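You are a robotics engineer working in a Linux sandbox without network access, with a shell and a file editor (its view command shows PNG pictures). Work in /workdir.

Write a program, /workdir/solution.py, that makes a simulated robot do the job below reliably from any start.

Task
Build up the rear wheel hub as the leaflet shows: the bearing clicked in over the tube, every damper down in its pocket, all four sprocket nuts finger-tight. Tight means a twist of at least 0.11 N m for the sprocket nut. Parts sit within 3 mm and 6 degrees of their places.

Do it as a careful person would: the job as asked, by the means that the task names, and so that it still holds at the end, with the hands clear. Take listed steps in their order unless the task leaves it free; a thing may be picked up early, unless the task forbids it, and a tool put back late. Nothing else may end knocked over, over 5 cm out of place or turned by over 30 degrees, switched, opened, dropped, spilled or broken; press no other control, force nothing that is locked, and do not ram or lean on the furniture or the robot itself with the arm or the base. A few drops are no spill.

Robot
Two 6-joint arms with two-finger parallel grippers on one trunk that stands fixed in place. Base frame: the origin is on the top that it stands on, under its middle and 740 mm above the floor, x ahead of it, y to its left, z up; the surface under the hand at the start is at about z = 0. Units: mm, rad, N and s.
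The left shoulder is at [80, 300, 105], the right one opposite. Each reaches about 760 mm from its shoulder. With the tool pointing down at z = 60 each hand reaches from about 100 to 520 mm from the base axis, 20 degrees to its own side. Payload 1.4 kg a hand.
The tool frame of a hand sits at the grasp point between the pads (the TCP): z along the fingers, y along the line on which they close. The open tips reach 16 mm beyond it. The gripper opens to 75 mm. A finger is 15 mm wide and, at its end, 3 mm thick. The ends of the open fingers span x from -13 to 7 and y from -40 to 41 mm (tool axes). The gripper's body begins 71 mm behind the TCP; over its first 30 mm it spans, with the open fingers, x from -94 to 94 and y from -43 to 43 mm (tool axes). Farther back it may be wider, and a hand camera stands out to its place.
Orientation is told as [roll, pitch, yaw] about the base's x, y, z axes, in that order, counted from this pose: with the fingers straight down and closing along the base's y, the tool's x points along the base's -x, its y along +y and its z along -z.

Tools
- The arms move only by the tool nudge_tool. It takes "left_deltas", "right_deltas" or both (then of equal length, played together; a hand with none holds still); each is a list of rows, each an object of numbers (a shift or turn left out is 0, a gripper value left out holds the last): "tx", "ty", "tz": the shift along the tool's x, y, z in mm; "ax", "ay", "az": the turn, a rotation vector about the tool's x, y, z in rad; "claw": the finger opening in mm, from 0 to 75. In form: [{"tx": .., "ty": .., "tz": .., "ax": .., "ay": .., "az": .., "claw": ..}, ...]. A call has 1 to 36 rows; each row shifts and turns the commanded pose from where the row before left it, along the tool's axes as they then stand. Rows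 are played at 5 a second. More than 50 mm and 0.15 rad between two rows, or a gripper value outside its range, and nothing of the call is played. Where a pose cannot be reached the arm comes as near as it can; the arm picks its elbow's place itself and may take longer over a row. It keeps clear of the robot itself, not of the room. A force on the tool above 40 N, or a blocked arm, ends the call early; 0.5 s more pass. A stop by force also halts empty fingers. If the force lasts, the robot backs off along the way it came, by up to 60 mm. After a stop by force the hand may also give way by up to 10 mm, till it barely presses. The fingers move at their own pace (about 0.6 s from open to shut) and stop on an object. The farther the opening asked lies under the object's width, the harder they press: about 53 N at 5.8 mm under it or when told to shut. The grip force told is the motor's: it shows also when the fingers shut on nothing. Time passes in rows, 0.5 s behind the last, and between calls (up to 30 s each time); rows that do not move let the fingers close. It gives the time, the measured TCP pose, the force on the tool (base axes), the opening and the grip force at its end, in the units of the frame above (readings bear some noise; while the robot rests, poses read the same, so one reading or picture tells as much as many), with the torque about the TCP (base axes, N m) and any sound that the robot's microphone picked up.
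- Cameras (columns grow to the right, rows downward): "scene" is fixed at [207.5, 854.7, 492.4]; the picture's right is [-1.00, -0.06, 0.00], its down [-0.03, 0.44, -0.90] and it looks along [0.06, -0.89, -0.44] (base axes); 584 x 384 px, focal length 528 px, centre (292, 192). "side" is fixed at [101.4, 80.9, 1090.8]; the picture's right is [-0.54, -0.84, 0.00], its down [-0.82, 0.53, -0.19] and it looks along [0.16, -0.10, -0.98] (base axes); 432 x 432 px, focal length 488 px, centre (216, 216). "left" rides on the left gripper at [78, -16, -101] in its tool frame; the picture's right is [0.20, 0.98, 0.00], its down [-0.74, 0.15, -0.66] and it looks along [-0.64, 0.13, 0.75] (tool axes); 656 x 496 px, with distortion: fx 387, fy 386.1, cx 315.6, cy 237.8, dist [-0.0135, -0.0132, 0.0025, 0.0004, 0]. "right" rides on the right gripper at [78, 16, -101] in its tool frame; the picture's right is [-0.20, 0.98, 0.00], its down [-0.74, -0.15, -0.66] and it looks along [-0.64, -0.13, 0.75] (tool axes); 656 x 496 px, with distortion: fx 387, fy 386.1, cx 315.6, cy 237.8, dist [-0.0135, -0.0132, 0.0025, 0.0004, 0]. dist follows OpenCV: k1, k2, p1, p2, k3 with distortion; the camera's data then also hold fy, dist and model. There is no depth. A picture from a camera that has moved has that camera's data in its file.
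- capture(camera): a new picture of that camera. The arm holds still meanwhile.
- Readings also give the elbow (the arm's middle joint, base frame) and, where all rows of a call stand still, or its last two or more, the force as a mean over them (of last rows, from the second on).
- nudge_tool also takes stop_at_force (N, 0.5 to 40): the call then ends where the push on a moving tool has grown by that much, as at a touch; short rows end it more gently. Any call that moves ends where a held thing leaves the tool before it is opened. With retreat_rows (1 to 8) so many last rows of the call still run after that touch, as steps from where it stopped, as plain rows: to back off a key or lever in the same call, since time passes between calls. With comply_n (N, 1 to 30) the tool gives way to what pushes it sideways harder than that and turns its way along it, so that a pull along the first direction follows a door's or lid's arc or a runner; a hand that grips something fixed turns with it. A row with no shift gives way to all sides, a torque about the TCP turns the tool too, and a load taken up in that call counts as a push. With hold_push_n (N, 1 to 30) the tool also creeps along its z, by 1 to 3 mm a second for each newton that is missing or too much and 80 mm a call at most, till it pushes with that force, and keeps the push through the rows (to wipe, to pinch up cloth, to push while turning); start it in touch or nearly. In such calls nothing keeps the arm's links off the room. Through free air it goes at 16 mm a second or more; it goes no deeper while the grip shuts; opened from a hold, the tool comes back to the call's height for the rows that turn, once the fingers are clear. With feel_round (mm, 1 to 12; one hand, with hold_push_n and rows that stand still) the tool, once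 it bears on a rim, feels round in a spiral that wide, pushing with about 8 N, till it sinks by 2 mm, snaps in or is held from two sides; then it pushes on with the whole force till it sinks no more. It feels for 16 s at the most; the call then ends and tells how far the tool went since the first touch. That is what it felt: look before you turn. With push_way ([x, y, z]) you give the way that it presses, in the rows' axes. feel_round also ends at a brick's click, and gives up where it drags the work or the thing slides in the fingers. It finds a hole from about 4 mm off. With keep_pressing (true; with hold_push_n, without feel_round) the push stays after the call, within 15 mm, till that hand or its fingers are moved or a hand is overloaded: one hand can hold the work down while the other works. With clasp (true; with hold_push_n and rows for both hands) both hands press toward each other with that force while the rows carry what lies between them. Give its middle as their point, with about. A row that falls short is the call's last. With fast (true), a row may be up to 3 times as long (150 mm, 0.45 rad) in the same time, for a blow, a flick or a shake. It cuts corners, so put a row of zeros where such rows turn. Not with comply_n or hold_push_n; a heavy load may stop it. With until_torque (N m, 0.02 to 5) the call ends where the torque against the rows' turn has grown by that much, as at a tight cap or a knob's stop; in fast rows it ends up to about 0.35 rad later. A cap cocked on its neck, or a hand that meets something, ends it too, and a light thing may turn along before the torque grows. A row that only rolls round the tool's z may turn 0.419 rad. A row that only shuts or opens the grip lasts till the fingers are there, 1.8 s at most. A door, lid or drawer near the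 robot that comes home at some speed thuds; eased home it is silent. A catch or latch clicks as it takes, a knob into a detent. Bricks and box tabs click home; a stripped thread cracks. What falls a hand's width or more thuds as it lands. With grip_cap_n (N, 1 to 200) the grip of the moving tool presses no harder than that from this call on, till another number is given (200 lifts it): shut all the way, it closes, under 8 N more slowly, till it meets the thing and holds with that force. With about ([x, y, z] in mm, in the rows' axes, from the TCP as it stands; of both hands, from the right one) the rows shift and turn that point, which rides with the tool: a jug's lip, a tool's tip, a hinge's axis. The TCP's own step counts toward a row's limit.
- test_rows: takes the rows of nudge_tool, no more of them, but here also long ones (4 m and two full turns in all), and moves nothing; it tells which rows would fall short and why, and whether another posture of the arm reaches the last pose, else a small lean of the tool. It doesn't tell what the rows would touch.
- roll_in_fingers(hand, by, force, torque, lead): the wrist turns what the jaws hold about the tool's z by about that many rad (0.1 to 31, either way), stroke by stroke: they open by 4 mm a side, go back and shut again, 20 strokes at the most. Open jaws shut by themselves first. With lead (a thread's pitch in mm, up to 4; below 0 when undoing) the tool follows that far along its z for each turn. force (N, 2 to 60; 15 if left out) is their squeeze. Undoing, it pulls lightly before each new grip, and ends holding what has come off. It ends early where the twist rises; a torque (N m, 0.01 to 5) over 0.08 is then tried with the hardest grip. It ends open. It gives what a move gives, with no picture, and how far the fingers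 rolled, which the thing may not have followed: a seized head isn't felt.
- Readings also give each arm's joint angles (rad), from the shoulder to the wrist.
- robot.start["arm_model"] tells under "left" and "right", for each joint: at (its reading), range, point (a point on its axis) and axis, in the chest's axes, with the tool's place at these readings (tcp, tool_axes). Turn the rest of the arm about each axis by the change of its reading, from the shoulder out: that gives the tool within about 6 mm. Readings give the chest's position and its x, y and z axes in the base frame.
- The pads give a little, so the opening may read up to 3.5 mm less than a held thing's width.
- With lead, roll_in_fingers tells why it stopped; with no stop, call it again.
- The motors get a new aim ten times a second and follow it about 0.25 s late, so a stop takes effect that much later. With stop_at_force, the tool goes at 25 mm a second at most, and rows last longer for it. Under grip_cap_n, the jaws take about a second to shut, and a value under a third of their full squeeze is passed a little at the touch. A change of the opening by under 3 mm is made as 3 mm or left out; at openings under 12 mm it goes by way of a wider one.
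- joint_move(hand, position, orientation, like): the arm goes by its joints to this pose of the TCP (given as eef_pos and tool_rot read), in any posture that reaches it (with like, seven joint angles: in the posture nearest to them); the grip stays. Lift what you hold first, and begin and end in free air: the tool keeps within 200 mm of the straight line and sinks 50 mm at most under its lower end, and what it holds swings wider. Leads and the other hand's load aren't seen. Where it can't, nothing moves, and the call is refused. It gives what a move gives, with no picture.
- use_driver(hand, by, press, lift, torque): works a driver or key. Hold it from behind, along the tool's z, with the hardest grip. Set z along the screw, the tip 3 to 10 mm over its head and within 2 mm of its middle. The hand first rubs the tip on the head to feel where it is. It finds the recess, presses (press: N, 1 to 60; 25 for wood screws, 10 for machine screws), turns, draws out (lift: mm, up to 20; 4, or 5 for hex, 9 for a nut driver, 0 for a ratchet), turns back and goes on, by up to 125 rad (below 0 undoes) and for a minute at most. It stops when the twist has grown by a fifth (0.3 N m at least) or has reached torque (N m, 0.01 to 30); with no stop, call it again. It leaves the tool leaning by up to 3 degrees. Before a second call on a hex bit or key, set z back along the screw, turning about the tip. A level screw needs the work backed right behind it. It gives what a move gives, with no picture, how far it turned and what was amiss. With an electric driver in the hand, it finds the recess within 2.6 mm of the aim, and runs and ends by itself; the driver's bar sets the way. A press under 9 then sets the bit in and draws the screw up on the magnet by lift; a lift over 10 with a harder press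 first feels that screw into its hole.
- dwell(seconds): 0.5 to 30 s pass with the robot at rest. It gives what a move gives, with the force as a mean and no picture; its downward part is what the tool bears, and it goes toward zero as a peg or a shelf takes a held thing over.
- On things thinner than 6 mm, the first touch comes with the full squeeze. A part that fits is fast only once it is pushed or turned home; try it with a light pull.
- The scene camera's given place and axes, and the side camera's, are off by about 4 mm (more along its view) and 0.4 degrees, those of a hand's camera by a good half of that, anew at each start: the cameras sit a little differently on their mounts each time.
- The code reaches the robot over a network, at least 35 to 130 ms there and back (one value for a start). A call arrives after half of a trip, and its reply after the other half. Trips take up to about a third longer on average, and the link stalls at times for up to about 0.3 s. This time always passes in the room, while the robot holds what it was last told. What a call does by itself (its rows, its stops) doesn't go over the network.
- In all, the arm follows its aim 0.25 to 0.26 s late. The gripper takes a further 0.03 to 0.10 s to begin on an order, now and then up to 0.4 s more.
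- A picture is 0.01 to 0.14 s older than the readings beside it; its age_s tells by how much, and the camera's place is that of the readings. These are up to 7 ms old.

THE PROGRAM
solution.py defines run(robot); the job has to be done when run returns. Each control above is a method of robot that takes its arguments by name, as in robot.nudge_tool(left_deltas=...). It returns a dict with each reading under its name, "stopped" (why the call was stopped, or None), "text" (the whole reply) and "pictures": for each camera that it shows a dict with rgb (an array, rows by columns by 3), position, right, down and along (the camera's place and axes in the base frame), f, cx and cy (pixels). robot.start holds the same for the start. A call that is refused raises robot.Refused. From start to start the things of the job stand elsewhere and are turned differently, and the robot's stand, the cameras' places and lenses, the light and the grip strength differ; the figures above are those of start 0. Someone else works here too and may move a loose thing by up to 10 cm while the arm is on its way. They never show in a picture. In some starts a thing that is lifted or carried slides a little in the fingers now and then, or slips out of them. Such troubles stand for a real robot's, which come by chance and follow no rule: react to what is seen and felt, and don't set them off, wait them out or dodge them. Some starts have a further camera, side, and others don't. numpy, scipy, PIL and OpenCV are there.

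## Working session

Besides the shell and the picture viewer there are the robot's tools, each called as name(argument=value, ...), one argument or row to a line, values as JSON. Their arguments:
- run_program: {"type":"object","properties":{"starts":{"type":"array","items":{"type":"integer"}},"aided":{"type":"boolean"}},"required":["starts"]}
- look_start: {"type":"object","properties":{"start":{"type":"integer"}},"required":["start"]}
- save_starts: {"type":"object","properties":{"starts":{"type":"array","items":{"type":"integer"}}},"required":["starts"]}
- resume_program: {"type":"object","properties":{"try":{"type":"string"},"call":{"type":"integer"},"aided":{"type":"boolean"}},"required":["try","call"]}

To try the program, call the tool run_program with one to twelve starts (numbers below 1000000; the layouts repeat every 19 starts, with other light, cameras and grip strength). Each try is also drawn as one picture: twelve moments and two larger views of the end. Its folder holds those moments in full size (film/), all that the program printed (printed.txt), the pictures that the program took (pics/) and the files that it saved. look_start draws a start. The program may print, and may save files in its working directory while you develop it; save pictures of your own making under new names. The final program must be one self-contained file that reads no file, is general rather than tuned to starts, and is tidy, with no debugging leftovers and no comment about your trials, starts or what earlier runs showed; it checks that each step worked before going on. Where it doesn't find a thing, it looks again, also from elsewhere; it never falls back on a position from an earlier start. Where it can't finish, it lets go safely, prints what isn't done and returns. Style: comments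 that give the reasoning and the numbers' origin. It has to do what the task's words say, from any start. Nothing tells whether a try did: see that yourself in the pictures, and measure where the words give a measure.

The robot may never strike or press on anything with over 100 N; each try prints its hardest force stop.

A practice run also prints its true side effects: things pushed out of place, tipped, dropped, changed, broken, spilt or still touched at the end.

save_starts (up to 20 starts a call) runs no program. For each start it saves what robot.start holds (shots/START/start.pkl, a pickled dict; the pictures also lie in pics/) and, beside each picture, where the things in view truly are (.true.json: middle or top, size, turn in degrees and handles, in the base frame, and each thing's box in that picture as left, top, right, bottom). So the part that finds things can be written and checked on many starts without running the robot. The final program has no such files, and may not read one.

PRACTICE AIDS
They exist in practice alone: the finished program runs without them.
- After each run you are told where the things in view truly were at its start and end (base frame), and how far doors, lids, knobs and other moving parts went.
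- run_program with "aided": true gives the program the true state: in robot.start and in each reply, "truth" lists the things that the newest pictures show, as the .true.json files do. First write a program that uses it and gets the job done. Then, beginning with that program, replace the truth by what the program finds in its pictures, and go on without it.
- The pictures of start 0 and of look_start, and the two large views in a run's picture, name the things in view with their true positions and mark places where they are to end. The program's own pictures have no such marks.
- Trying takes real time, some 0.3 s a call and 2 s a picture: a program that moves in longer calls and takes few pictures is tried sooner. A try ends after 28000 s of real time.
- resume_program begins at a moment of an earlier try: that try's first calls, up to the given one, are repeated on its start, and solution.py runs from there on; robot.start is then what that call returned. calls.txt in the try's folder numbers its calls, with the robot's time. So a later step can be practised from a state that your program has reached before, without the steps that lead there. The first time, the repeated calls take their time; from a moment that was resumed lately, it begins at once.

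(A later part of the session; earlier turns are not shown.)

```bash
cd /workdir && cat src/50_*.py src/55_*.py
```

```text
# ---------------------------------------------------------------- the big things, and calibration by them

CELL = 2.0
MAP_X, MAP_Y = np.arange(0, 700, CELL), np.arange(-640, 640, CELL)
FEET = {HUB: MAT_TOP, CARRIER: BOARD_TOP, SPROCKET: 26.0}  # the sprocket waits on pegs


def map_points(z):
    x, y = np.meshgrid(MAP_X, MAP_Y, indexing="ij")
    return np.stack([x, y, np.full_like(x, z)], -1)


def from_above(view, z):
    """The picture laid out on a level: (colours, which cells it shows)."""
    points = map_points(z)
    shown = view.shows(points[::4, ::4], 3.0).astype(np.uint8)
    shown = cv2.erode(cv2.resize(shown, points.shape[1::-1], interpolation=cv2.INTER_NEAREST), np.ones((5, 5)))
    return view.sample(view.tone, view.pixels(points)), shown > 0


def peaks_of(image, apart, above):
    """The local maxima's (row, column), the highest first."""
    found = np.argwhere((image >= cv2.dilate(image, np.ones((apart, apart)))) & (image > above))
    return found[np.argsort(-image[tuple(found.T)])]


def levelled(pose, z):
    return shift(pose[0, 3], pose[1, 3], z) @ turn(Z, yaw_of(pose))


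def find_fingers(arm, pictures):
    """Where the open fingers truly stand, in the camera's frame. It may sit 10 mm off along its view."""
    shape, views, fits = finger_shape(), [View(picture, arm.mount) for picture in pictures], []
    for view in views:
        for depth in (0, -6, 6, -12, 12):
            start = slid(shape, shift(*depth * arm.mount[:3, 2]), view, 24, 1.5, level=False)[1]
            fits.append(Fit(shape, start, views, [0.004] * 3 + [4] * 3, (5, 3, 2, 2), np.eye(4)))
        best = max(fits, key=lambda fit: fit.share)
        # A true fit finds some 80 % of the outline, one that has the wrong edge of a finger about half.
        if best.share > 0.72:
            break
    note("fingers", best.share)
    return inverse(arm.mount) @ best.pose


def round_centres(view, z):
    """Pixels that many edges point at from 59 or 23 mm away, as the rims and bosses of the big things do."""
    colours, shown = from_above(view, z)
    slopes = np.stack([cv2.Sobel(colours.sum(2), -1, *order) / 24 for order in ((0, 1), (1, 0))], -1)
    strength = np.linalg.norm(slopes, axis=2) * shown
    cells = np.argwhere(strength > 0.015)
    ways, weights = unit(slopes[tuple(cells.T)]), np.minimum(strength[tuple(cells.T)], 0.04)
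    votes = np.zeros(shown.shape, np.float32)
    for radius, worth in ((59, 1.0), (-59, 1.0), (23, 2.0), (-23, 2.0)):
        at = np.clip(np.rint(cells + ways * radius / CELL).astype(int), 0, np.array(shown.shape) - 1)
        np.add.at(votes, tuple(at.T), worth * weights)
    votes = cv2.GaussianBlur(votes, (0, 0), 1.5) - cv2.GaussianBlur(votes, (0, 0), 6)
    points = [map_points(z)[tuple(cell)] for cell in peaks_of(votes, 25, 0.06)]
    return [view.pixels(point) for point in points if 120 < point[0] < 520][:3]


def fit_big(kind, view, pixel, levels, lift):
    """The best fit of a big thing whose top's middle shows at this pixel, and whose foot is within lift of a level."""
    guesses = []
    for level in levels:
        middle = view.on_level(pixel, level + 0.9 * kind.height)[0]
        stand = slid(kind.shape, shift(middle[0], middle[1], level), view, 14, 2)[1]
        guesses.append(max((slid(kind.shape, stand @ turn(Z, yaw), view, 4, 2) for yaw in np.arange(0, 90, 7.5) * DEG),
                           key=lambda guess: guess[0]))
    fits = [Fit(kind.shape, pose, [view], [0.06, 0.06, 0.1, 20, 20, lift], (6, 5, 4, 3, 2, 2)) for _, pose in guesses]
    return max(fits, key=lambda fit: fit.count)


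def convincing(fit):
    return fit.share > 0.55 and fit.count > 0.32 * len(fit.shape.edges)


def landmarks_in(view):
    """The big things in a view whose camera may still be some 20 mm from where it is thought to be."""
    for pixel in round_centres(view, 55):
        for kind, foot in FEET.items():
            fit = fit_big(kind, view, pixel, (foot - 16, foot, foot + 16), 20)
            if convincing(fit):
                yield kind, fit
                break


def big_thing_in(view, kind, levels):
    """A big thing that was moved or has fallen, and rests on one of these levels; or None."""
    fits = [fit_big(kind, view, pixel, [level], 5) for level in levels for pixel in round_centres(view, level + 0.8 * kind.height)]
    best = max(filter(convincing, fits), key=lambda fit: fit.count, default=None)
    return best and Thing(kind, best.pose, tilt_of(best.pose) < 2.5 * DEG)


def best_rectangle(votes, depth, width):
    """Where a rectangle that lies about square to the base covers the most votes: (their mean, its pose)."""
    tried = []
    for yaw in np.arange(-12, 12.1, 0.5):
        turning = cv2.getRotationMatrix2D((len(MAP_Y) / 2, len(MAP_X) / 2), -yaw, 1)
        turned = cv2.warpAffine(votes.astype(np.float32), turning, votes.shape[::-1])
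        _, best, _, cell = cv2.minMaxLoc(cv2.blur(turned, (int(width / CELL), int(depth / CELL)), borderType=cv2.BORDER_CONSTANT))
        column, row = cv2.invertAffineTransform(turning) @ [*cell, 1]
        tried.append((best, MAP_X[0] + row * CELL, MAP_Y[0] + column * CELL, yaw))
    best, x, y, yaw = max(tried)
    return best, shift(x, y) @ turn(Z, yaw * DEG)


def find_board(views):
    """The board is where the picture is redder than green; the table is the other way round."""
    maps = [from_above(view, BOARD_TOP) for view in views]
    wood = sum(shown * np.clip(40 * (colours[..., 0] - colours[..., 1]), -1, 1) for colours, shown in maps)
    share, pose = best_rectangle(np.clip(wood, -1, 1), *2 * BOARD_HALF)
    return Thing(BOARD, pose) if share > 0.25 else None


def beyond_board(board, points):
    """How far points lie outside the board's edges; below zero they are over it."""
    return (np.abs(apply(inverse(board.pose), points)[..., :2]) - BOARD_HALF).max(-1)


def find_leaflet(views, board):
    """Paper holds more blue than wood and table do. The leaflet's foot is where a strip of it begins."""
    outside, paper = beyond_board(board, map_points(0)), np.zeros((len(MAP_X), len(MAP_Y)))
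    for view in views:
        colours, shown = from_above(view, 0)
        wood = colours[shown & (outside < -10), 2]
        if len(wood) > 300:
            paper += shown * np.clip(8 * (colours[..., 2] / np.median(wood) - 1.1), -1, 1)
    paper = np.clip(paper, -1, 1)
    share, pose = best_rectangle((paper - np.roll(paper, 7, 0)) / 2 * (outside > 0), 7 * CELL, 2 * LEAFLET_HALF)
    return Thing(LEAFLET, pose @ shift(-7 * CELL)) if share > 0.3 else None


def sight(calibration, views, landmarks, reach, blur=1.0):
    """Adds the sightings of landmarks that are known to within reach pixels."""
    for view in views:
        for landmark in landmarks:
            view.behind([other for other in landmarks if other is not landmark and other.kind is not BOARD])
            shape, pose = landmark.kind.shape, landmark.pose
            if reach > 4 and landmark.kind is not BOARD:
                pose = slid(shape, pose, view, reach, 1.5)[1]
            rounds = (reach, 0.6 * reach, 3, 2, 2) if landmark.kind is BOARD else (4, 3, 2, 2)
            fit = Fit(shape, pose, [view], [0.02] * 3 + [10] * 3, rounds)
            if fit.share > 0.5 and fit.count > (12 if landmark.kind is BOARD else 30):
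                calibration.add(view, landmark, fit, blur)


def calibrate(calibration, views):
    """Finds the board and the big things, and the arms' errors along with them. Returns them by kind."""
    sightings = [(kind, fit, view) for view in views for kind, fit in landmarks_in(view.behind([]))]
    landmarks = {}
    for kind, fit, view in sorted(sightings, key=lambda sighting: -sighting[1].count):
        landmark = landmarks.setdefault(kind, Thing(kind, levelled(fit.pose, FEET[kind])))
        fit.pose = aligned(kind, fit.pose, landmark.pose)
        calibration.add(view, landmark, fit, 3.0)
    note("first sightings", [(kind.name, view.arm.name[0], round(fit.share, 2)) for kind, fit, view in sightings])
    if not landmarks:
        return landmarks
    calibration.solve()
    board = find_board([view.behind([]) for view in views])
    if board:
        landmarks[BOARD] = board
    for reach, blur in ((20, 3.0), (8, 1.5), (3, 1.0)):
        calibration.sightings.clear()
        sight(calibration, views, list(landmarks.values()), reach, blur)
        misfits = calibration.solve()
        note("sightings", len(misfits), "misfit", np.median(misfits).round(1), misfits.max().round(1))
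    return landmarks


def aligned(kind, pose, known):
    """The pose, turned by the kind's symmetry to lie nearest to a known one."""
    offset = yaw_of(inverse(known) @ pose)
    return pose @ turn(Z, wrap(offset, 2 * np.pi / kind.folds) - offset)
# ---------------------------------------------------------------- finding the small parts

# How each kind can rest on a flat top: (turn from upright, yaws that look different in degrees).
ALL_ROUND, HALF_ROUND = range(0, 360, 15), range(0, 180, 15)
ON_SIDE, ON_HEAD = turn(Y, 90 * DEG), turn(X, np.pi)
NUT_ON_SIDE = turn(Y, 100 * DEG) @ turn(Z, 30 * DEG)  # on its flange and one flat's upper edge
RESTS = {
    TUBE: [(np.eye(4), [0]), (ON_SIDE, HALF_ROUND)],
    COLLAR: [(np.eye(4), [0]), (ON_SIDE, HALF_ROUND)],
    BEARING: [(np.eye(4), [0]), (ON_SIDE, HALF_ROUND)],
    NUT: [(np.eye(4), [0, 15, 30, 45]), (NUT_ON_SIDE, ALL_ROUND), (ON_HEAD, [0, 30])],
    DAMPER: [(np.eye(4), ALL_ROUND), (ON_HEAD, ALL_ROUND), (ON_SIDE, ALL_ROUND), (inverse(ON_SIDE), ALL_ROUND)],
}
LEAST_EDGE = {TUBE: 10, COLLAR: 12, BEARING: 20, NUT: 5, DAMPER: 18}  # mm; about a third of what a clear view gives


def set_on(kind, attitude, x, y, level):
    """The pose of a thing turned so, with its middle over (x, y) and its lowest point on the level."""
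    middle = apply(attitude, kind.middle)
    return shift(x - middle[0], y - middle[1], level - apply(attitude, kind.points)[:, 2].min()) @ attitude


def over_board(board, point):
    """How far the point lies inside the board's nearest edge, and the way out over that edge."""
    local = apply(inverse(board.pose), point)[:2]
    axis = np.argmin(BOARD_HALF - np.abs(local))
    return (BOARD_HALF - np.abs(local))[axis], board.pose[:3, axis] * np.sign(local[axis])


def on_levels(kind, pose, view, board):
    """Where on its line of sight a thing that lies flat can rest: on the board, or on the table beside it."""
    ray, lowest = apply(pose, kind.middle) - place(view.pose), apply(pose, kind.points)[:, 2].min()
    above, beside = (shift(*ray * (level - lowest) / ray[2]) @ pose for level in (BOARD_TOP, 0.0))
    # Where the board's edge runs is known to 3 mm, and the guess may be turned a little.
    borne, clear = beyond_board(board, apply(above, kind.middle)) < 3, beyond_board(board, apply(beside, kind.points)).min() > -6
    return [there for there, can in ((above, borne), (beside, clear)) if can]


def guesses_at(kind, view, pixel, board, rare):
    """The poses that a thing may have whose middle shows at this pixel: (pose, whether it rests flat)."""
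    inside, outward = over_board(board, view.on_level(pixel, 15)[0])
    rests = RESTS[kind][:1] if kind in (BEARING, DAMPER) and not rare else RESTS[kind]
    guesses = [(turn(Z, yaw * DEG) @ rest, BOARD_TOP * (inside > 0), True) for rest, yaws in rests for yaw in yaws]
    if kind in (BEARING, DAMPER) and -32 < inside < 6:
        leans = [turn(np.cross(Z, outward), lean * DEG) for lean in (18, 34, 50)]
        guesses += [(lean @ turn(Z, yaw * DEG), 0.0, False) for lean in leans for yaw in RESTS[kind][0][1]]
    for attitude, level, flat in guesses:
        height = apply(set_on(kind, attitude, 0, 0, level), kind.middle)[2]
        yield set_on(kind, attitude, *view.on_level(pixel, height)[0, :2], level), flat


def evidence(shape, pose, view):
    """How much edge a pose explains: pixels of it that show, less pixels that are missing. Also the mean contrast."""
    edges = carried(pose, view.edges_of(shape, pose))
    edges = edges[~view.on_seams(edges)]
    if len(edges) < 8:
        return 0.0, 0.0
    pixels, normals, polar = view.trace(edges)
    slope = view.contrast(pixels[:, None] + normals[:, None] * np.array([-2.0, 0.0, 2.0])[:, None], normals, polar)
    # A soft slope, as of a shadow or a stain, is no edge.
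    sharp = np.maximum(slope[:, 1] - 0.8 * np.minimum(slope[:, 0], slope[:, 2]), 0)
    shown = sharp / (sharp + 1.2 * view.faint)
    apart = np.linalg.norm(pixels[:, None] - pixels, axis=2)
    lengths = 8 / np.maximum(1 - apart / 8, 0).sum(1)
    score = float(lengths @ (shown - edges[:, 9]))
    return score, score / lengths.sum() + PLAIN


def tones_of(kind, pose, view):
    """The colours on a thing, and those around it."""
    eye = apply(inverse(pose), place(view.pose))
    across = unit(np.cross(kind.middle - eye, [0.3, 0.2, 1]))
    steps = np.linspace(-1, 1, 15) * (kind.radius + 9)
    grid = kind.middle + steps[:, None, None] * across + steps[:, None] * unit(np.cross(across, kind.middle - eye))
    grid = grid.reshape(-1, 3)
    colours = view.sample(view.tone, view.pixels(apply(pose, grid))[None])[0]
    shown = view.shows(apply(pose, grid))
    on, near = (covers(kind.bulk, eye, grid, grown, True) for grown in (-1.0, 4.0))
    return colours[on & shown], colours[~near & shown]


def looks_like(kind, pose, view):
    on, around = tones_of(kind, pose, view)
    if len(on) < 4 or len(around) < 10:
        return False
    brightness = on.mean(1) / np.percentile(around.mean(1), 60)
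    orange = (on[:, 0] > 1.2 * on[:, 1]) & (on[:, 1] > 1.15 * on[:, 2])
    if kind.shape.dark:
        return np.percentile(brightness, 75) < 0.92 and orange.mean() < 0.05
    return orange.mean() > 0.08 if kind is BEARING else orange.mean() < 0.05 and np.percentile(brightness, 90) > 0.7


def likeliest(shape, guesses, view, spread, expected=None):
    """The fit that explains the most edge, of those that start from these poses. It also gets that score and contrast."""
    fits = [Fit(shape, guess, [view], spread, (4, 3, 2, 2), prior) for guess, prior in zip(guesses, expected or guesses)]
    for fit in fits:
        fit.score, fit.contrast = evidence(shape, fit.pose, view)
    return max(fits, key=lambda fit: fit.score)


def propped(kind, pose, board):
    """A part that leans has its foot on the table and its underside on the board's edge, which is known to 1.5 mm.

    Returns the function that tells a pose's misfits in that, or None if the part is nowhere near such a pose.
    """
    rim = apply(board.pose, BOARD_RIM)
    rim = rim[np.argsort(np.linalg.norm(rim - apply(pose, kind.middle), axis=1))[:60]]

    def misfits(pose):
        local = apply(inverse(pose), rim)
        return np.array([apply(pose, kind.points)[:, 2].min() / 0.7, min(solid.distance(local).min() for solid in kind.bulk) / 1.5])

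    return misfits if np.abs(misfits(pose)).max() < 25 else None


class Sighting(Thing):
    """A guess, fitted to some views and weighed. The first view is the one in which it was spotted."""

    def __init__(self, kind, pose, flat, views, board):
        spread, ties = ([0.01, 0.01, 0.2, 10, 10, 0.7], None) if flat else ([0.2, 0.2, 0.2, 10, 10, 8], propped(kind, pose, board))
        super().__init__(kind, Fit(kind.shape, pose, views, spread, (4, 3, 2, 2), ties=ties).pose, flat)
        self.witnesses = len(views)
        # The calibration leaves the views up to a millimetre at odds.
        poses = [Fit(kind.shape, self.pose, [view], [0.005] * 3 + [0.5] * 3, (2,)).pose if views[1:] else self.pose for view in views]
        scores, contrasts = zip(*(evidence(kind.shape, pose, view) for pose, view in zip(poses, views)))
        self.score, self.contrast = np.mean(scores), np.mean([contrast for contrast in contrasts if contrast] or [0])
        # The score counts pixels; as millimetres of edge it can be held against the part's size.
        scale = np.mean([view.scale(self.middle) for view in views])
        self.sure = self.contrast > 0.55 and self.score > LEAST_EDGE[kind] * scale and looks_like(kind, self.pose, views[0])


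def clear_views(views, point, radius):
    """The views that show all around a point, the nearest and steepest first."""
    ring = np.vstack([point + ring_points(radius, 0, 8), point])
    clear = [view for view in views if view.shows(ring).all()]
    return sorted(clear, key=lambda view: np.linalg.norm(place(view.pose) - point) ** 2 / (view.pose[2, 3] - point[2]))


def polished(guesses, views, board):
    """The best sighting from these and from small turns of them, which get a fit out of a false hold; or None."""
    sightings = []
    for part in guesses:
        kind, coarse, outward = part.kind, [view.coarse(part) for view in views], over_board(board, part.middle)[1]
        yaws = (-8, 8) if kind is DAMPER or tilt_of(part.pose) > 60 * DEG else (-20, 20) if kind is NUT else ()
        leans = () if part.flat else (-16, -8, 8, 16)
        for turning in [0 * Z] + [yaw * Z for yaw in yaws] + [lean * np.cross(Z, outward) for lean in leans]:
            pose = about(part.middle, turn(turning * DEG)) @ part.pose
            pose = slid(kind.shape, pose, coarse[0], max(5, round(5 * coarse[0].scale(part.middle))))[1]
            for there in on_levels(kind, pose, views[0], board) if part.flat else [pose]:
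                sightings.append(Sighting(kind, Sighting(kind, there, part.flat, coarse, board).pose, part.flat, views, board))
    return max(sightings, key=lambda one: one.score, default=None)


def sightings_at(view, point, kinds, board, rare):
    """The likeliest few of all that may lie near the line of sight to a point."""
    sightings = []
    for kind in kinds:
        coarse = view.coarse(Thing(kind, shift(*point - kind.middle)))
        reach = {DAMPER: 22, TUBE: 18, BEARING: 12}.get(kind, 8) * coarse.scale(point)
        slides = []
        for pose, flat in guesses_at(kind, coarse, coarse.pixels(point), board, rare):
            pose = slid(kind.shape, pose, coarse, reach, max(1.5, reach / 12))[1]
            for there in on_levels(kind, pose, coarse, board) if flat else [pose]:
                there = slid(kind.shape, there, coarse, 2, 1)[1]
                slides.append((evidence(kind.shape, there, coarse)[0], there, flat))
        slides.sort(key=lambda slide: -slide[0])
        sightings += [Sighting(kind, pose, flat, [coarse], board) for _, pose, flat in slides[:6]]
    return sorted((one for one in sightings if looks_like(one.kind, one.pose, view)), key=lambda one: -one.score)[:5]


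def overlap(thing, other):
    points = [np.vstack([apply(one.pose, one.kind.points), one.middle]) for one in (thing, other)]
    return any(solid.distance(apply(inverse(one.pose), inner)).min() < -2.0
               for one, inner in zip((other, thing), points) for solid in one.kind.bulk)


def part_at(view, point, kinds, board, others, known, rare):
    """The likeliest part near the line of sight to a point, or None. Other views have their say where they show the place."""

    def guesses_in(view, point):
        return [one for one in sightings_at(view, point, kinds, board, rare)
                if not any(overlap(one, thing) for thing in known if thing.kind not in (BOARD, MAT))]

    guesses = guesses_in(view, point)
    if not guesses or guesses[0].contrast < 0.45:
        return None
    views = [view] + clear_views([other for other in others if other is not view], guesses[0].middle, 14)[:2]
    sightings = [Sighting(one.kind, one.pose, one.flat, views, board) for one in guesses]
    for again in views[:0:-1]:
        best = max(sightings, key=lambda one: one.score)
        if not 0.45 < best.contrast < 0.7:
            break
        sightings += [Sighting(one.kind, one.pose, one.flat, views, board) for one in guesses_in(again, best.middle)]
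    best = max(sightings, key=lambda one: one.score)
    if 0.48 < best.contrast < 0.7:
        best = max(best, polished([best], views, board) or best, key=lambda one: one.score)
    note("   at", point, len(views), len(sightings), best.kind.name, int(tilt_of(best.pose) / DEG), best.middle.round(), int(best.score), round(best.contrast, 2), best.sure)
    return best if best.sure else None


def odd_spots(view, board, mat):
    """Where the picture stands out from the board, the mat or the table: (how much, point, how much darker)."""
    colours, shown = from_above(view, BOARD_TOP)
    points, logs = map_points(BOARD_TOP), np.log(np.maximum(colours, 0.1))
    parts = np.stack([logs.mean(2), 3 * (logs[..., 0] - logs[..., 1]), 3 * (logs[..., 1] - logs[..., 2])], -1).astype(np.float32)
    off_board = beyond_board(board, points)
    off_mat = np.abs(apply(inverse(mat.pose), points)[..., :2]).max(-1) - MAT_HALF
    odd = np.zeros_like(parts)
    for ground in ((off_board < -1.5) & (off_mat > 3), off_mat < -3, (off_board > 1.5) & (off_board < 170)):
        weight = ground & shown
        if weight.sum() > 200:
            usual = np.median(parts[weight], axis=0)
            plain = (weight & (np.linalg.norm(parts - usual, axis=2) < 0.3)).astype(np.float32)[..., None]
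            smooth = cv2.blur(parts * plain, (31, 31)) + 0.02 * usual
            odd[weight] = (parts - smooth / (cv2.blur(plain, (31, 31))[..., None] + 0.02))[weight]
    size = cv2.GaussianBlur(np.linalg.norm(odd, axis=2), (0, 0), 2.0)
    darkness = cv2.GaussianBlur(-odd[..., 0], (0, 0), 2.0)
    # No part fills two fifths of a square of 100 mm; cloth and the table's edge do.
    crowded = cv2.blur((size > 0.2).astype(np.float32), (51, 51)) > 0.4 * cv2.blur(shown.astype(np.float32), (51, 51))
    return [(size[cell], points[cell], darkness[cell]) for cell in map(tuple, peaks_of(size, 9, 0.2)) if not crowded[cell]]


def find_parts(fresh, views, board, mat, known, missing, rare=False):
    """Tries the odd spots of the fresh views, the plainest first, until a part for each of the missing kinds is found.

    A faint sighting may be a shadow or a corner of something else, so it counts only after all the clear ones.
    """
    missing, found, faint, spots, tried = list(missing), [], [], [], []

    def accept(part):
        if part.kind in missing and not any(overlap(part, other) for other in found):
            found.append(part)
            missing.remove(part.kind)

    for view in fresh:
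        for size, point, darkness in odd_spots(view.behind(known), board, mat):
            room = view.shows(point + ring_points(28, 0, 8)).mean()
            spots.append((min(size, 0.6) * room ** 2 / np.linalg.norm(place(view.pose) - point), view, point, darkness))
    for _, view, point, darkness in sorted(spots, key=lambda spot: -spot[0]):
        kinds = [kind for kind in RESTS if kind in missing and (darkness > 0.2 or not kind.shape.dark)]
        if not kinds or sum(np.linalg.norm(point - other) < 18 for other in tried) > 1:
            continue
        foot = view.on_level(view.pixels(point), BOARD_TOP if beyond_board(board, point) < 0 else 4.0)
        if view.behind(known + found + [part for part in faint if part.witnesses > 2]).shows(foot, 3.0)[0]:
            tried.append(point)
            part = part_at(view, point, kinds, board, [other.behind(known + found) for other in views], known + found, rare)
            if part and part.contrast > 0.66 and part.score * part.witnesses > 36:
                accept(part)
            elif part:
                faint.append(part)
    for part in sorted(faint, key=lambda part: -(part.contrast - 0.5) * np.sqrt(part.witnesses * part.score)):
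        accept(part)
    return found
```

```bash
cd /workdir && cat src/60_*.py src/65_*.py
```

```text
# ---------------------------------------------------------------- keeping clear of things

FAR = 45.0  # gaps beyond this aren't told apart
TRAVEL_GAP = 18.0  # the arm cuts corners and sags by about a centimetre
TRAVEL_FLOOR = 42.0  # with that gap, above the tallest loose part, wherever someone may have put it


class Room:
    """All that is known to stand on the table."""

    def __init__(self):
        self.things = [Thing(STAND, np.eye(4))]
        self.board = self.mat = None
        self.assembly = []  # the hub and what is on it, from below
        self.base = None  # the topmost big thing of the assembly, which takes the next part
        self.chance = np.random.default_rng(0)

    def furnish(self, landmarks):
        """Takes in the big things, and what goes with them."""
        self.board, self.base = landmarks[BOARD], landmarks[HUB]
        square = turn(Z, yaw_of(self.board.pose))
        self.mat = Thing(MAT, shift(*place(self.base.pose)[:2]) @ square)
        bars = Thing(BARS, shift(*place(landmarks[SPROCKET].pose)[:2], BOARD_TOP) @ square)
        self.things += [*landmarks.values(), self.mat, bars, Thing(SURROUNDINGS, self.board.pose)]
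        self.assembly.append(self.base)

    def besides(self, *these):
        return [thing for thing in self.things if thing not in these]

    def loose(self, *kinds):
        return [thing for thing in self.besides(*self.assembly) if thing.kind in kinds]

    def move_assembly(self, pose):
        change = rigid(pose @ inverse(self.base.pose))
        for thing in self.assembly:
            thing.pose = change @ thing.pose

    def gaps(self, points, without=(), floor=0.0):
        flat = points.reshape(-1, 3)
        gaps = np.minimum(flat[:, 2] - floor, 2 * FAR)
        for thing in self.besides(*without):
            corners = apply(thing.pose, thing.kind.points)
            near = np.flatnonzero(((flat > corners.min(0) - 2 * FAR) & (flat < corners.max(0) + 2 * FAR)).all(1))
            local = apply(inverse(thing.pose), flat[near])
            for solid in thing.kind.bulk:
                close = np.linalg.norm(local - solid.middle, axis=1) - solid.radius < gaps[near]
                gaps[near[close]] = np.minimum(gaps[near[close]], solid.distance(local[close]))
        return gaps.reshape(points.shape[:-1])

    def clearance(self, arm, q, opening, without=(), load=None, floor=0.0):
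        """The least gap of the hand, the forearm and a load's points, for each set of joint angles."""
        points = hand_points(arm.side, opening)
        # The form is known less well far from the tips: 4 mm less at 100 mm.
        radii = 0.04 * (TIP - points[:, 2])
        points, radii = np.vstack([points, [-WRIST_TO_TCP[0], 0, -120]]), np.r_[radii, 36]
        if load is not None:
            points, radii = np.vstack([points, load]), np.r_[radii, np.zeros(len(load))]
        _, elbow, pitch, wrist = np.moveaxis(arm.links(q), -2, 0)
        links = np.stack([elbow, (elbow + pitch) / 2, pitch, wrist], -2)
        gaps = self.gaps(np.concatenate([apply(arm.tool_at(q), points), links], -2), without, floor)
        return np.minimum(gaps - np.r_[radii, 55, 45, 50, 55], FAR).min(-1)

    def routes(self, arm, goal, opening):
        """Ways by the joints from the arm's present goal to another, the clear and short ones first."""
        load = apply(arm.hold, arm.held.kind.points) if arm.held else None
        start, tight = arm.goal, []
        ways = [[goal]] + [[lifted(start, up), lifted(goal, down), goal] for up, down in SWINGS]
        ways += [[lifted(start, 0.3), np.r_[start[0], HIGH, start[4:]], np.r_[goal[0], HIGH, goal[4:]], lifted(goal, 0.3), goal]]
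        # Where those won't do, the joints take turns in a chance order, or make a detour.
        mixes = start + (goal - start) * self.chance.random((40, 2, 6)).round() + self.chance.normal(0, 0.12, (40, 1, 6))
        ways += [[lifted(start, 0.1), *lifted(np.clip(mix, LOWER + 0.1, UPPER - 0.1), 0.3), lifted(goal, 0.1), goal] for mix in mixes]
        for corners in ways:
            path = np.vstack([start, arm.filled(corners, 14.0)])
            gaps = self.clearance(arm, path, opening, [arm.held], load)
            heights = self.clearance(arm, path, opening, self.things, load, TRAVEL_FLOOR)
            along = np.r_[0, np.cumsum(np.linalg.norm(np.diff(place(forward(arm.side, path)), axis=0), axis=1))]
            # Both ends may be tight, but the way has to open out from them.
            lack = max((np.minimum(np.minimum(has[0] + slope * along, has[-1] + slope * (along[-1] - along)) - 2, TRAVEL_GAP) - has).max()
                       for has, slope in ((gaps, 0.15), (heights, 0.3)))
            if lack <= 0:
                yield corners
            elif gaps.min() > min(gaps[0], gaps[-1], 8) - 2:
                tight.append((lack, len(tight), corners))
        yield from (corners for _, _, corners in sorted(tight))


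SWINGS = sorted(((up, down) for up in (0, 0.12, 0.25, 0.45) for down in (0, 0.12, 0.25, 0.45) if up + down), key=sum)
HIGH = [-0.45, 1.8, 1.35]  # shoulder, elbow and wrist with the tips some 220 mm up
# ---------------------------------------------------------------- how to hold a part, and where it goes

class Grip:
    """A way to hold a part, in the part's frame.

    The fingers close on point, along the y axis turned by yaw, and their tips reach overlap beyond it.
    The tool leans by lean about that closing line. slack is how much wider than width they come down.
    endwise: the fingers close along the z axis instead, on the ends of a part that lies on its side.
    """

    def __init__(self, point, yaw, overlap, lean, width, slack=12.0, cost=0.0, endwise=0):
        self.lean, self.width, self.opening = lean * DEG, width, min(width + slack, OPEN)
        facing = turn(Z, yaw * DEG) @ turn(X, endwise * 90 * DEG)
        self.closing = facing[:3, 1]
        self.cost = cost + (lean / 16) ** 2
        # The pad's middle moves toward -x as the fin widens.
        self.pad = np.array([0.5 - 0.3 * overlap, 0, TIP - overlap])
        self.tool = shift(*point) @ facing @ TOOL_DOWN @ turn(Y, self.lean) @ shift(*-self.pad)

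    def as_held(self, hold):
        """The grip as it has turned out."""
        grip = copy.copy(self)
        grip.tool = inverse(hold)
        return grip


def leans(most, step=8):
    return range(-most, most + 1, step)


def damper_grips(height, overlap, leans):
    """Across one block from its inner face to its rim, or along it from the slot to its end."""
    across = [Grip((37.9, 12.8 * side, height), 103 * side + half, overlap, lean, 31.7)
              for side in (1, -1) for half in (0, 180) for lean in leans]
    along = [Grip((41.5, 21.5 * side, height), half, overlap, lean, 31.0, 7.0, 1.5)
             for side in (1, -1) for half in (0, 180) for lean in leans]
    return across + along


# Grips that leave a part's lower end free to enter its seat.
FINE_GRIPS = {
    TUBE: [Grip((0, 0, 38), 0, 5, lean, 19.0) for lean in leans(24)],
    BEARING: [Grip((0, 0, 10), 0, 2.5, lean, 36.6) for lean in leans(16)],
    DAMPER: damper_grips(15, 4, leans(24)),
    CARRIER: [Grip((0, 0, 30), 0, 4, lean, 50.0) for lean in leans(16, 4)],
    # Through two neighbouring lightening holes, whose nearest edges are 44.6 mm apart; less deep where it lies flat.
    SPROCKET: [Grip((24.05, 24.05, 3), 45 + half, overlap, lean, 48.0, 15.0, cost)
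               for overlap, cost in ((2.5, 0), (1.3, 6)) for half in (0, 180) for lean in leans(8, 4)],
    # Leaning back brings the wrist over the nut, so that it can turn farther at a long reach.
    NUT: [Grip((0, 0, 8.5), 0, 4, lean, 12.8) for lean in range(-20, 1, 4)],
    COLLAR: [Grip((0, 0, 20), 0, 4, lean, 21.7) for lean in leans(24)],
}
# Grips from any side, to shift a part or to stand it up.
ANY_LEAN = range(-180, 180, 6)
ROUGH_GRIPS = {
    TUBE: [Grip((0, 0, 28), 0, 3.5, lean, 19.0) for lean in ANY_LEAN],
    BEARING: [Grip((0, 0, 6), 0, 2.5, lean, 36.6) for lean in ANY_LEAN],
    DAMPER: damper_grips(11, 4, ANY_LEAN),
    # The pads may meet a nut's flats (12.8) or its flange (17). Close by the board's edge it is taken by its very top.
    NUT: [Grip((0, 0, 3.5 if abs(lean) > 125 else height), yaw, 2, lean, 15.5, slack, cost) for yaw in (0, 30)
          for height, slack, cost in ((7.5, 10, 0), (11, 5, 10)) for lean in ANY_LEAN],
    COLLAR: [Grip((0, 0, 14), 0, 3.5, lean, 21.7) for lean in ANY_LEAN],
}
# These only fetch a lying part out of a corner; they can't stand it up.
END_GRIPS = {kind: [Grip(kind.middle, 0, overlap, lean, kind.height, 7, 0, way) for way in (1, -1) for lean in leans(30, 6)]
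             for kind, overlap in ((NUT, -0.5), (COLLAR, 1.0), (TUBE, 1.0), (BEARING, 0.0))}
# From how many degrees of tilt a part that is let go rights itself: about half the angle at which it would tip.
RIGHTS_ITSELF = {TUBE: 10, COLLAR: 20, BEARING: 40, DAMPER: 30, NUT: 40}
HOVER = 42.0  # how far back along the tool a part is looked at before it is taken
OVER_MOUTH = 8.0  # how far above its seat's mouth a part has to go straight


def all_round(count):
    return turn(Z, np.arange(count) * 2 * np.pi / count)


def symmetries(kind):
    turns = all_round(kind.folds or 24)
    return np.vstack([turns, turns @ shift(z=kind.height) @ ON_HEAD]) if kind in (TUBE, BEARING, COLLAR) else turns


def fingertips_on(point, opening, halves=(0,)):
    return [Grip(point, half, 0, lean, opening, 0) for half in halves for lean in leans(12, 4)]


class Seat:
    """Where a kind of part goes, in the frame of the base that takes it.

    mouths:  its poses as it is about to enter; any free one will do. depth: how far it then goes down.
    stages:  how far the fingers are told to bring it, and how far it must then be seen to be in; step by step.
    twist:   by how many degrees it may be turned to find its way.
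    presses: ways to set the fingertips on its top.
    """

    def __init__(self, mouths, depth, stages, twist=0, presses=()):
        self.mouths, self.depth, self.stages, self.twist, self.presses = mouths, depth, stages, twist * DEG, presses
        self.entry, self.enough = stages[-1]


SEATS = {
    TUBE: Seat(shift(z=SEAT_FLOOR) @ all_round(24), 44.3, [(9, 6), (20, 14)], 18, fingertips_on((0, 0, 44), 12)),
    BEARING: Seat(shift(z=BOSS_TOP) @ all_round(24), 9.7, [(8, 3)], 18, fingertips_on((0, 0, 12), 24)),
    DAMPER: Seat(shift(z=HUB_HEIGHT) @ all_round(4), 22, [(8.5, 6)], 2, fingertips_on((39, 0, 20), 26, (0, 180))),
    CARRIER: Seat(shift(z=POCKET_FLOOR + 20) @ all_round(4), 14, [(6, 2.6), (15, 11)], 3, fingertips_on((0, 0, CARRIER_BOSS), 38)),
    SPROCKET: Seat(shift(z=STUD_TOP) @ all_round(4), STUD_TOP - CARRIER_DISC, [(6, 2.6), (17, 13)], 1.5, fingertips_on((0, 0, 6), 60)),
    NUT: Seat(shift(*STUDS.T) @ shift(z=STUD_TOP), STUD_TOP - SPROCKET_TOP, [(8.5, 2.4)]),
    COLLAR: Seat(shift(z=CARRIER_BOSS + 0.2) @ all_round(24), 12.2, [(8, 5), (12.5, 8.5)], 18, fingertips_on((0, 0, 24), 13)),
}
TURN_STEPS = np.arange(120) * 3 * DEG


def able_turns(arm, grip, pose, heights, room):
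    """For each of TURN_STEPS, whether the arm can hold a nut turned clockwise by it from a pose."""
    tools = shift(z=np.array(heights)[:, None]) @ pose @ turn(Z, -TURN_STEPS) @ grip.tool
    return joint_room(arm.joints_for(tools)).min(0) > room


class Plan:
    """An arm takes a part with a grip, and brings it to end: a mouth in the base's frame, or a pose on the table."""

    def __init__(self, cost, part, arm, grip, symmetry, end, seats):
        self.cost, self.part, self.arm, self.grip, self.symmetry, self.end, self.seats = cost, part, arm, grip, symmetry, end, seats
        self.seat, self.origin = SEATS[part.kind], part.pose @ symmetry

    def ending(self, cost, end, seats):
        plan = copy.copy(self)
        plan.cost, plan.end, plan.seats = cost, end, seats
        return plan


def cheapest(plans):
    return min((plan for plan in plans if np.isfinite(plan.cost)), key=lambda plan: plan.cost, default=None)


class Planner:
    def __init__(self, room, arms):
        self.room, self.arms = room, arms
        self.failures = Counter()  # by arm and grip, so that another is tried

    def ease(self, arm, stages, opening, part):
        """A cost for passing through tool poses (stages, options): infinite if out of reach or too near a thing."""
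        costs = np.full(stages.shape[1], np.inf)
        # Steeper than 70 degrees the gripper's body would meet the table anyway.
        able = np.flatnonzero(stages[0, :, 2, 2] < -0.34)
        if len(able):
            q = arm.joints_for(stages[:, able])
            room = joint_room(q).min(0)
            able, q, room = able[room > 0.04], q[:, room > 0.04], room[room > 0.04]
        if len(able):
            gaps = self.room.clearance(arm, q, opening, [part])
            cost = 0.1 / room + 2 / np.maximum(gaps[0], 0.1) + 8 / np.maximum(gaps[-1], 0.1) + 0.05 * q[0, :, 5] ** 2
            costs[able] = np.where(gaps.min(0) > 0.8, cost, np.inf)
        return costs

    def taking(self, arm, grip, poses, part):
        tools = poses @ grip.tool
        costs = self.ease(arm, tools @ shift(z=[[0], [-12], [-HOVER]]), grip.opening, part)
        # Fingers that close on a slope shove the part before they hold it.
        return costs + 3 * tools[:, 2, 1] ** 2 + 2 * tools[:, 2, 0] ** 2 + 1.5 * self.failures[arm, grip]

    def seating(self, arm, grip, part):
        """The easiest free mouth for a part that is held so: (cost, its pose in the base's frame)."""
        seat, base, strokes = SEATS[part.kind], self.room.base.pose, 0.0
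        filled = [thing.middle[:2] for thing in self.room.assembly if thing.kind is part.kind]
        mouths = np.array([mouth for mouth in seat.mouths if all(
            np.linalg.norm(apply(base @ mouth, part.kind.middle)[:2] - other) > 20 for other in filled)])
        if part.kind is NUT:
            # A nut starts where the longest clockwise stroke does.
            able = np.array([able_turns(arm, grip, base @ mouth, (-seat.depth, OVER_MOUTH), 0.05) for mouth in mouths])
            steps = np.arange(len(TURN_STEPS))
            runs = np.cumprod(able[:, (steps[:, None] + steps) % len(steps)], axis=2).sum(2)
            mouths = mouths @ turn(Z, -TURN_STEPS[runs.argmax(1)] - 9 * DEG)
            spans = runs.max(1) * TURN_STEPS[1]
            strokes = np.where(spans > 90 * DEG, 16 / np.maximum(spans, 1) - 4, np.inf)
        deepest = seat.depth if part.kind is NUT else seat.enough
        tools = shift(z=[[-deepest], [OVER_MOUTH]]) @ base @ mouths @ grip.tool
        costs = self.ease(arm, tools, grip.width + 5, part) + grip.cost + strokes
        return costs.min(), mouths[costs.argmin()]

    def direct(self, part):
        """The best plan that brings a part to its seat in one go, or None."""
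        plans, turns = [], symmetries(part.kind)
        for arm in self.arms:
            for grip in FINE_GRIPS[part.kind]:
                cost, mouth = self.seating(arm, grip, part)
                if np.isfinite(cost):
                    costs = self.taking(arm, grip, part.pose @ turns, part) + cost
                    plans.append(Plan(costs.min(), part, arm, grip, turns[costs.argmin()], mouth, True))
        return cheapest(plans)

    def relayed(self, part):
        """The best plan that puts a part down elsewhere, more upright or within reach of the other arm, or None."""
        turns = symmetries(part.kind)
        for grips in (FINE_GRIPS[part.kind] + ROUGH_GRIPS.get(part.kind, []), END_GRIPS.get(part.kind, [])):
            takes = []
            for arm in self.arms:
                own = []
                for grip in grips:
                    costs = self.taking(arm, grip, part.pose @ turns, part)
                    own.append(Plan(costs.min() + 0.15 * grip.cost, part, arm, grip, turns[costs.argmin()], None, False))
                takes += [plan for plan in sorted(own, key=lambda plan: plan.cost)[:4] if np.isfinite(plan.cost)]
            plan = self.putting(part, takes)
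            if plan:
                return plan
        return None

    def free_spots(self, part):
        """Level places between the arms with room for a hand around the part, the roomiest first."""
        spots, board = np.array([[x, y, 0.0] for x in range(150, 461, 20) for y in range(-260, 341, 20)]), self.room.board
        radius = np.linalg.norm(part.kind.points[:, :2] - part.kind.middle[:2], axis=1).max()
        outside = beyond_board(board, spots)
        spots[:, 2] = np.where(outside < 0, BOARD_TOP, 0)
        free = np.minimum(self.room.gaps(spots + [0, 0, 8], [part, board], -100), np.abs(outside) + 18) - radius
        merit = np.minimum(free, 45) - 0.08 * np.max([np.linalg.norm(spots - arm_base(side), axis=1) for side in (1, -1)], 0)
        chosen = []
        for spot in spots[[k for k in np.argsort(-merit) if free[k] > (26 if part.kind in RESTS else 8)]]:
            if all(np.linalg.norm(spot - other) > 50 for other in chosen):
                chosen.append(spot)
        return chosen[:8]

    def putting(self, part, takes):
        """The best of these ways to take a part, with the place to put it down from which it gets on best."""
        kind, yaws, options = part.kind, all_round(24), []
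        seatings = [(self.seating(arm, grip, part)[0], arm, grip) for arm in self.arms for grip in FINE_GRIPS[kind]]
        seatings = [one for one in sorted(seatings, key=lambda one: one[0])[:8] if np.isfinite(one[0])]
        # A part that can't be brought upright at once is laid on its side, and stood up in a second go.
        tilts = [*range(0, RIGHTS_ITSELF.get(kind, 0) + 1, 10), *([90, 100] if kind in RESTS else [])]
        for spot in self.free_spots(part) if takes else []:
            upright = np.array([set_on(kind, yaw, *spot) for yaw in yaws])
            onward = np.min([self.taking(arm, grip, upright, part) + cost for cost, arm, grip in seatings] + [np.full(24, 30.0)], 0)
            if kind.folds != 1:
                onward[:] = np.sort(onward)[4]
            for take in takes:
                ways = [(tilt, turn(take.grip.closing, -np.sign(take.grip.lean) * tilt * DEG)) for tilt in tilts]
                # The last resort is to shift it as it lies.
                for tilt, attitude in (ways if take.grip.closing[2] ** 2 < 0.5 else []) + [(130, turn(rotvec(take.origin)))]:
                    ends = yaws @ set_on(kind, attitude, 0, 0, 0)
                    ends[:, :3, 3] += spot
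                    costs = self.ease(take.arm, shift(z=[[0.5], [25]]) @ ends @ take.grip.tool, take.grip.opening, part) + onward
                    if np.isfinite(costs.min()):
                        options.append((costs + take.cost + tilt / 5, ends, take))
                        break
        if not options:
            return None
        costs, ends, take = min(options, key=lambda option: option[0].min())
        extra = self.raising(part, ends) if tilt_of(ends[0]) > 60 * DEG else 0
        return take.ending(costs.min(), ends[(costs + extra).argmin()], False)

    def raising(self, part, poses):
        """For each of these poses on its side, the cost of taking a part so aslant that it can be stood up."""
        turned = (poses[:, None] @ symmetries(part.kind)).reshape(-1, 4, 4)
        grips = [grip for grip in ROUGH_GRIPS[part.kind] if 50 * DEG < abs(grip.lean) < 62 * DEG]
        costs = np.array([self.taking(arm, grip, turned, part) for arm in self.arms for grip in grips])
        return np.minimum(costs.min(0).reshape(len(poses), -1).min(1), 30)

    def pressing(self, plan):
        """The easiest way to set the fingertips on a part that is home. Its end is that pose of the part."""
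        part, plans = plan.part, []
        homes = shift(z=-plan.seat.depth) @ plan.end @ all_round(part.kind.folds or 24)
        for arm in self.arms:
            for grip in plan.seat.presses:
                costs = self.ease(arm, shift(z=[[4], [22]]) @ self.room.base.pose @ homes @ grip.tool, grip.opening, part)
                # A leaning fingertip touches with a corner, off the part's middle.
                cost = costs.min() + 8 * grip.cost + (arm is not plan.arm) + self.failures[arm, grip]
                plans.append(Plan(cost, part, arm, grip, np.eye(4), homes[costs.argmin()], True))
        return cheapest(plans)
```

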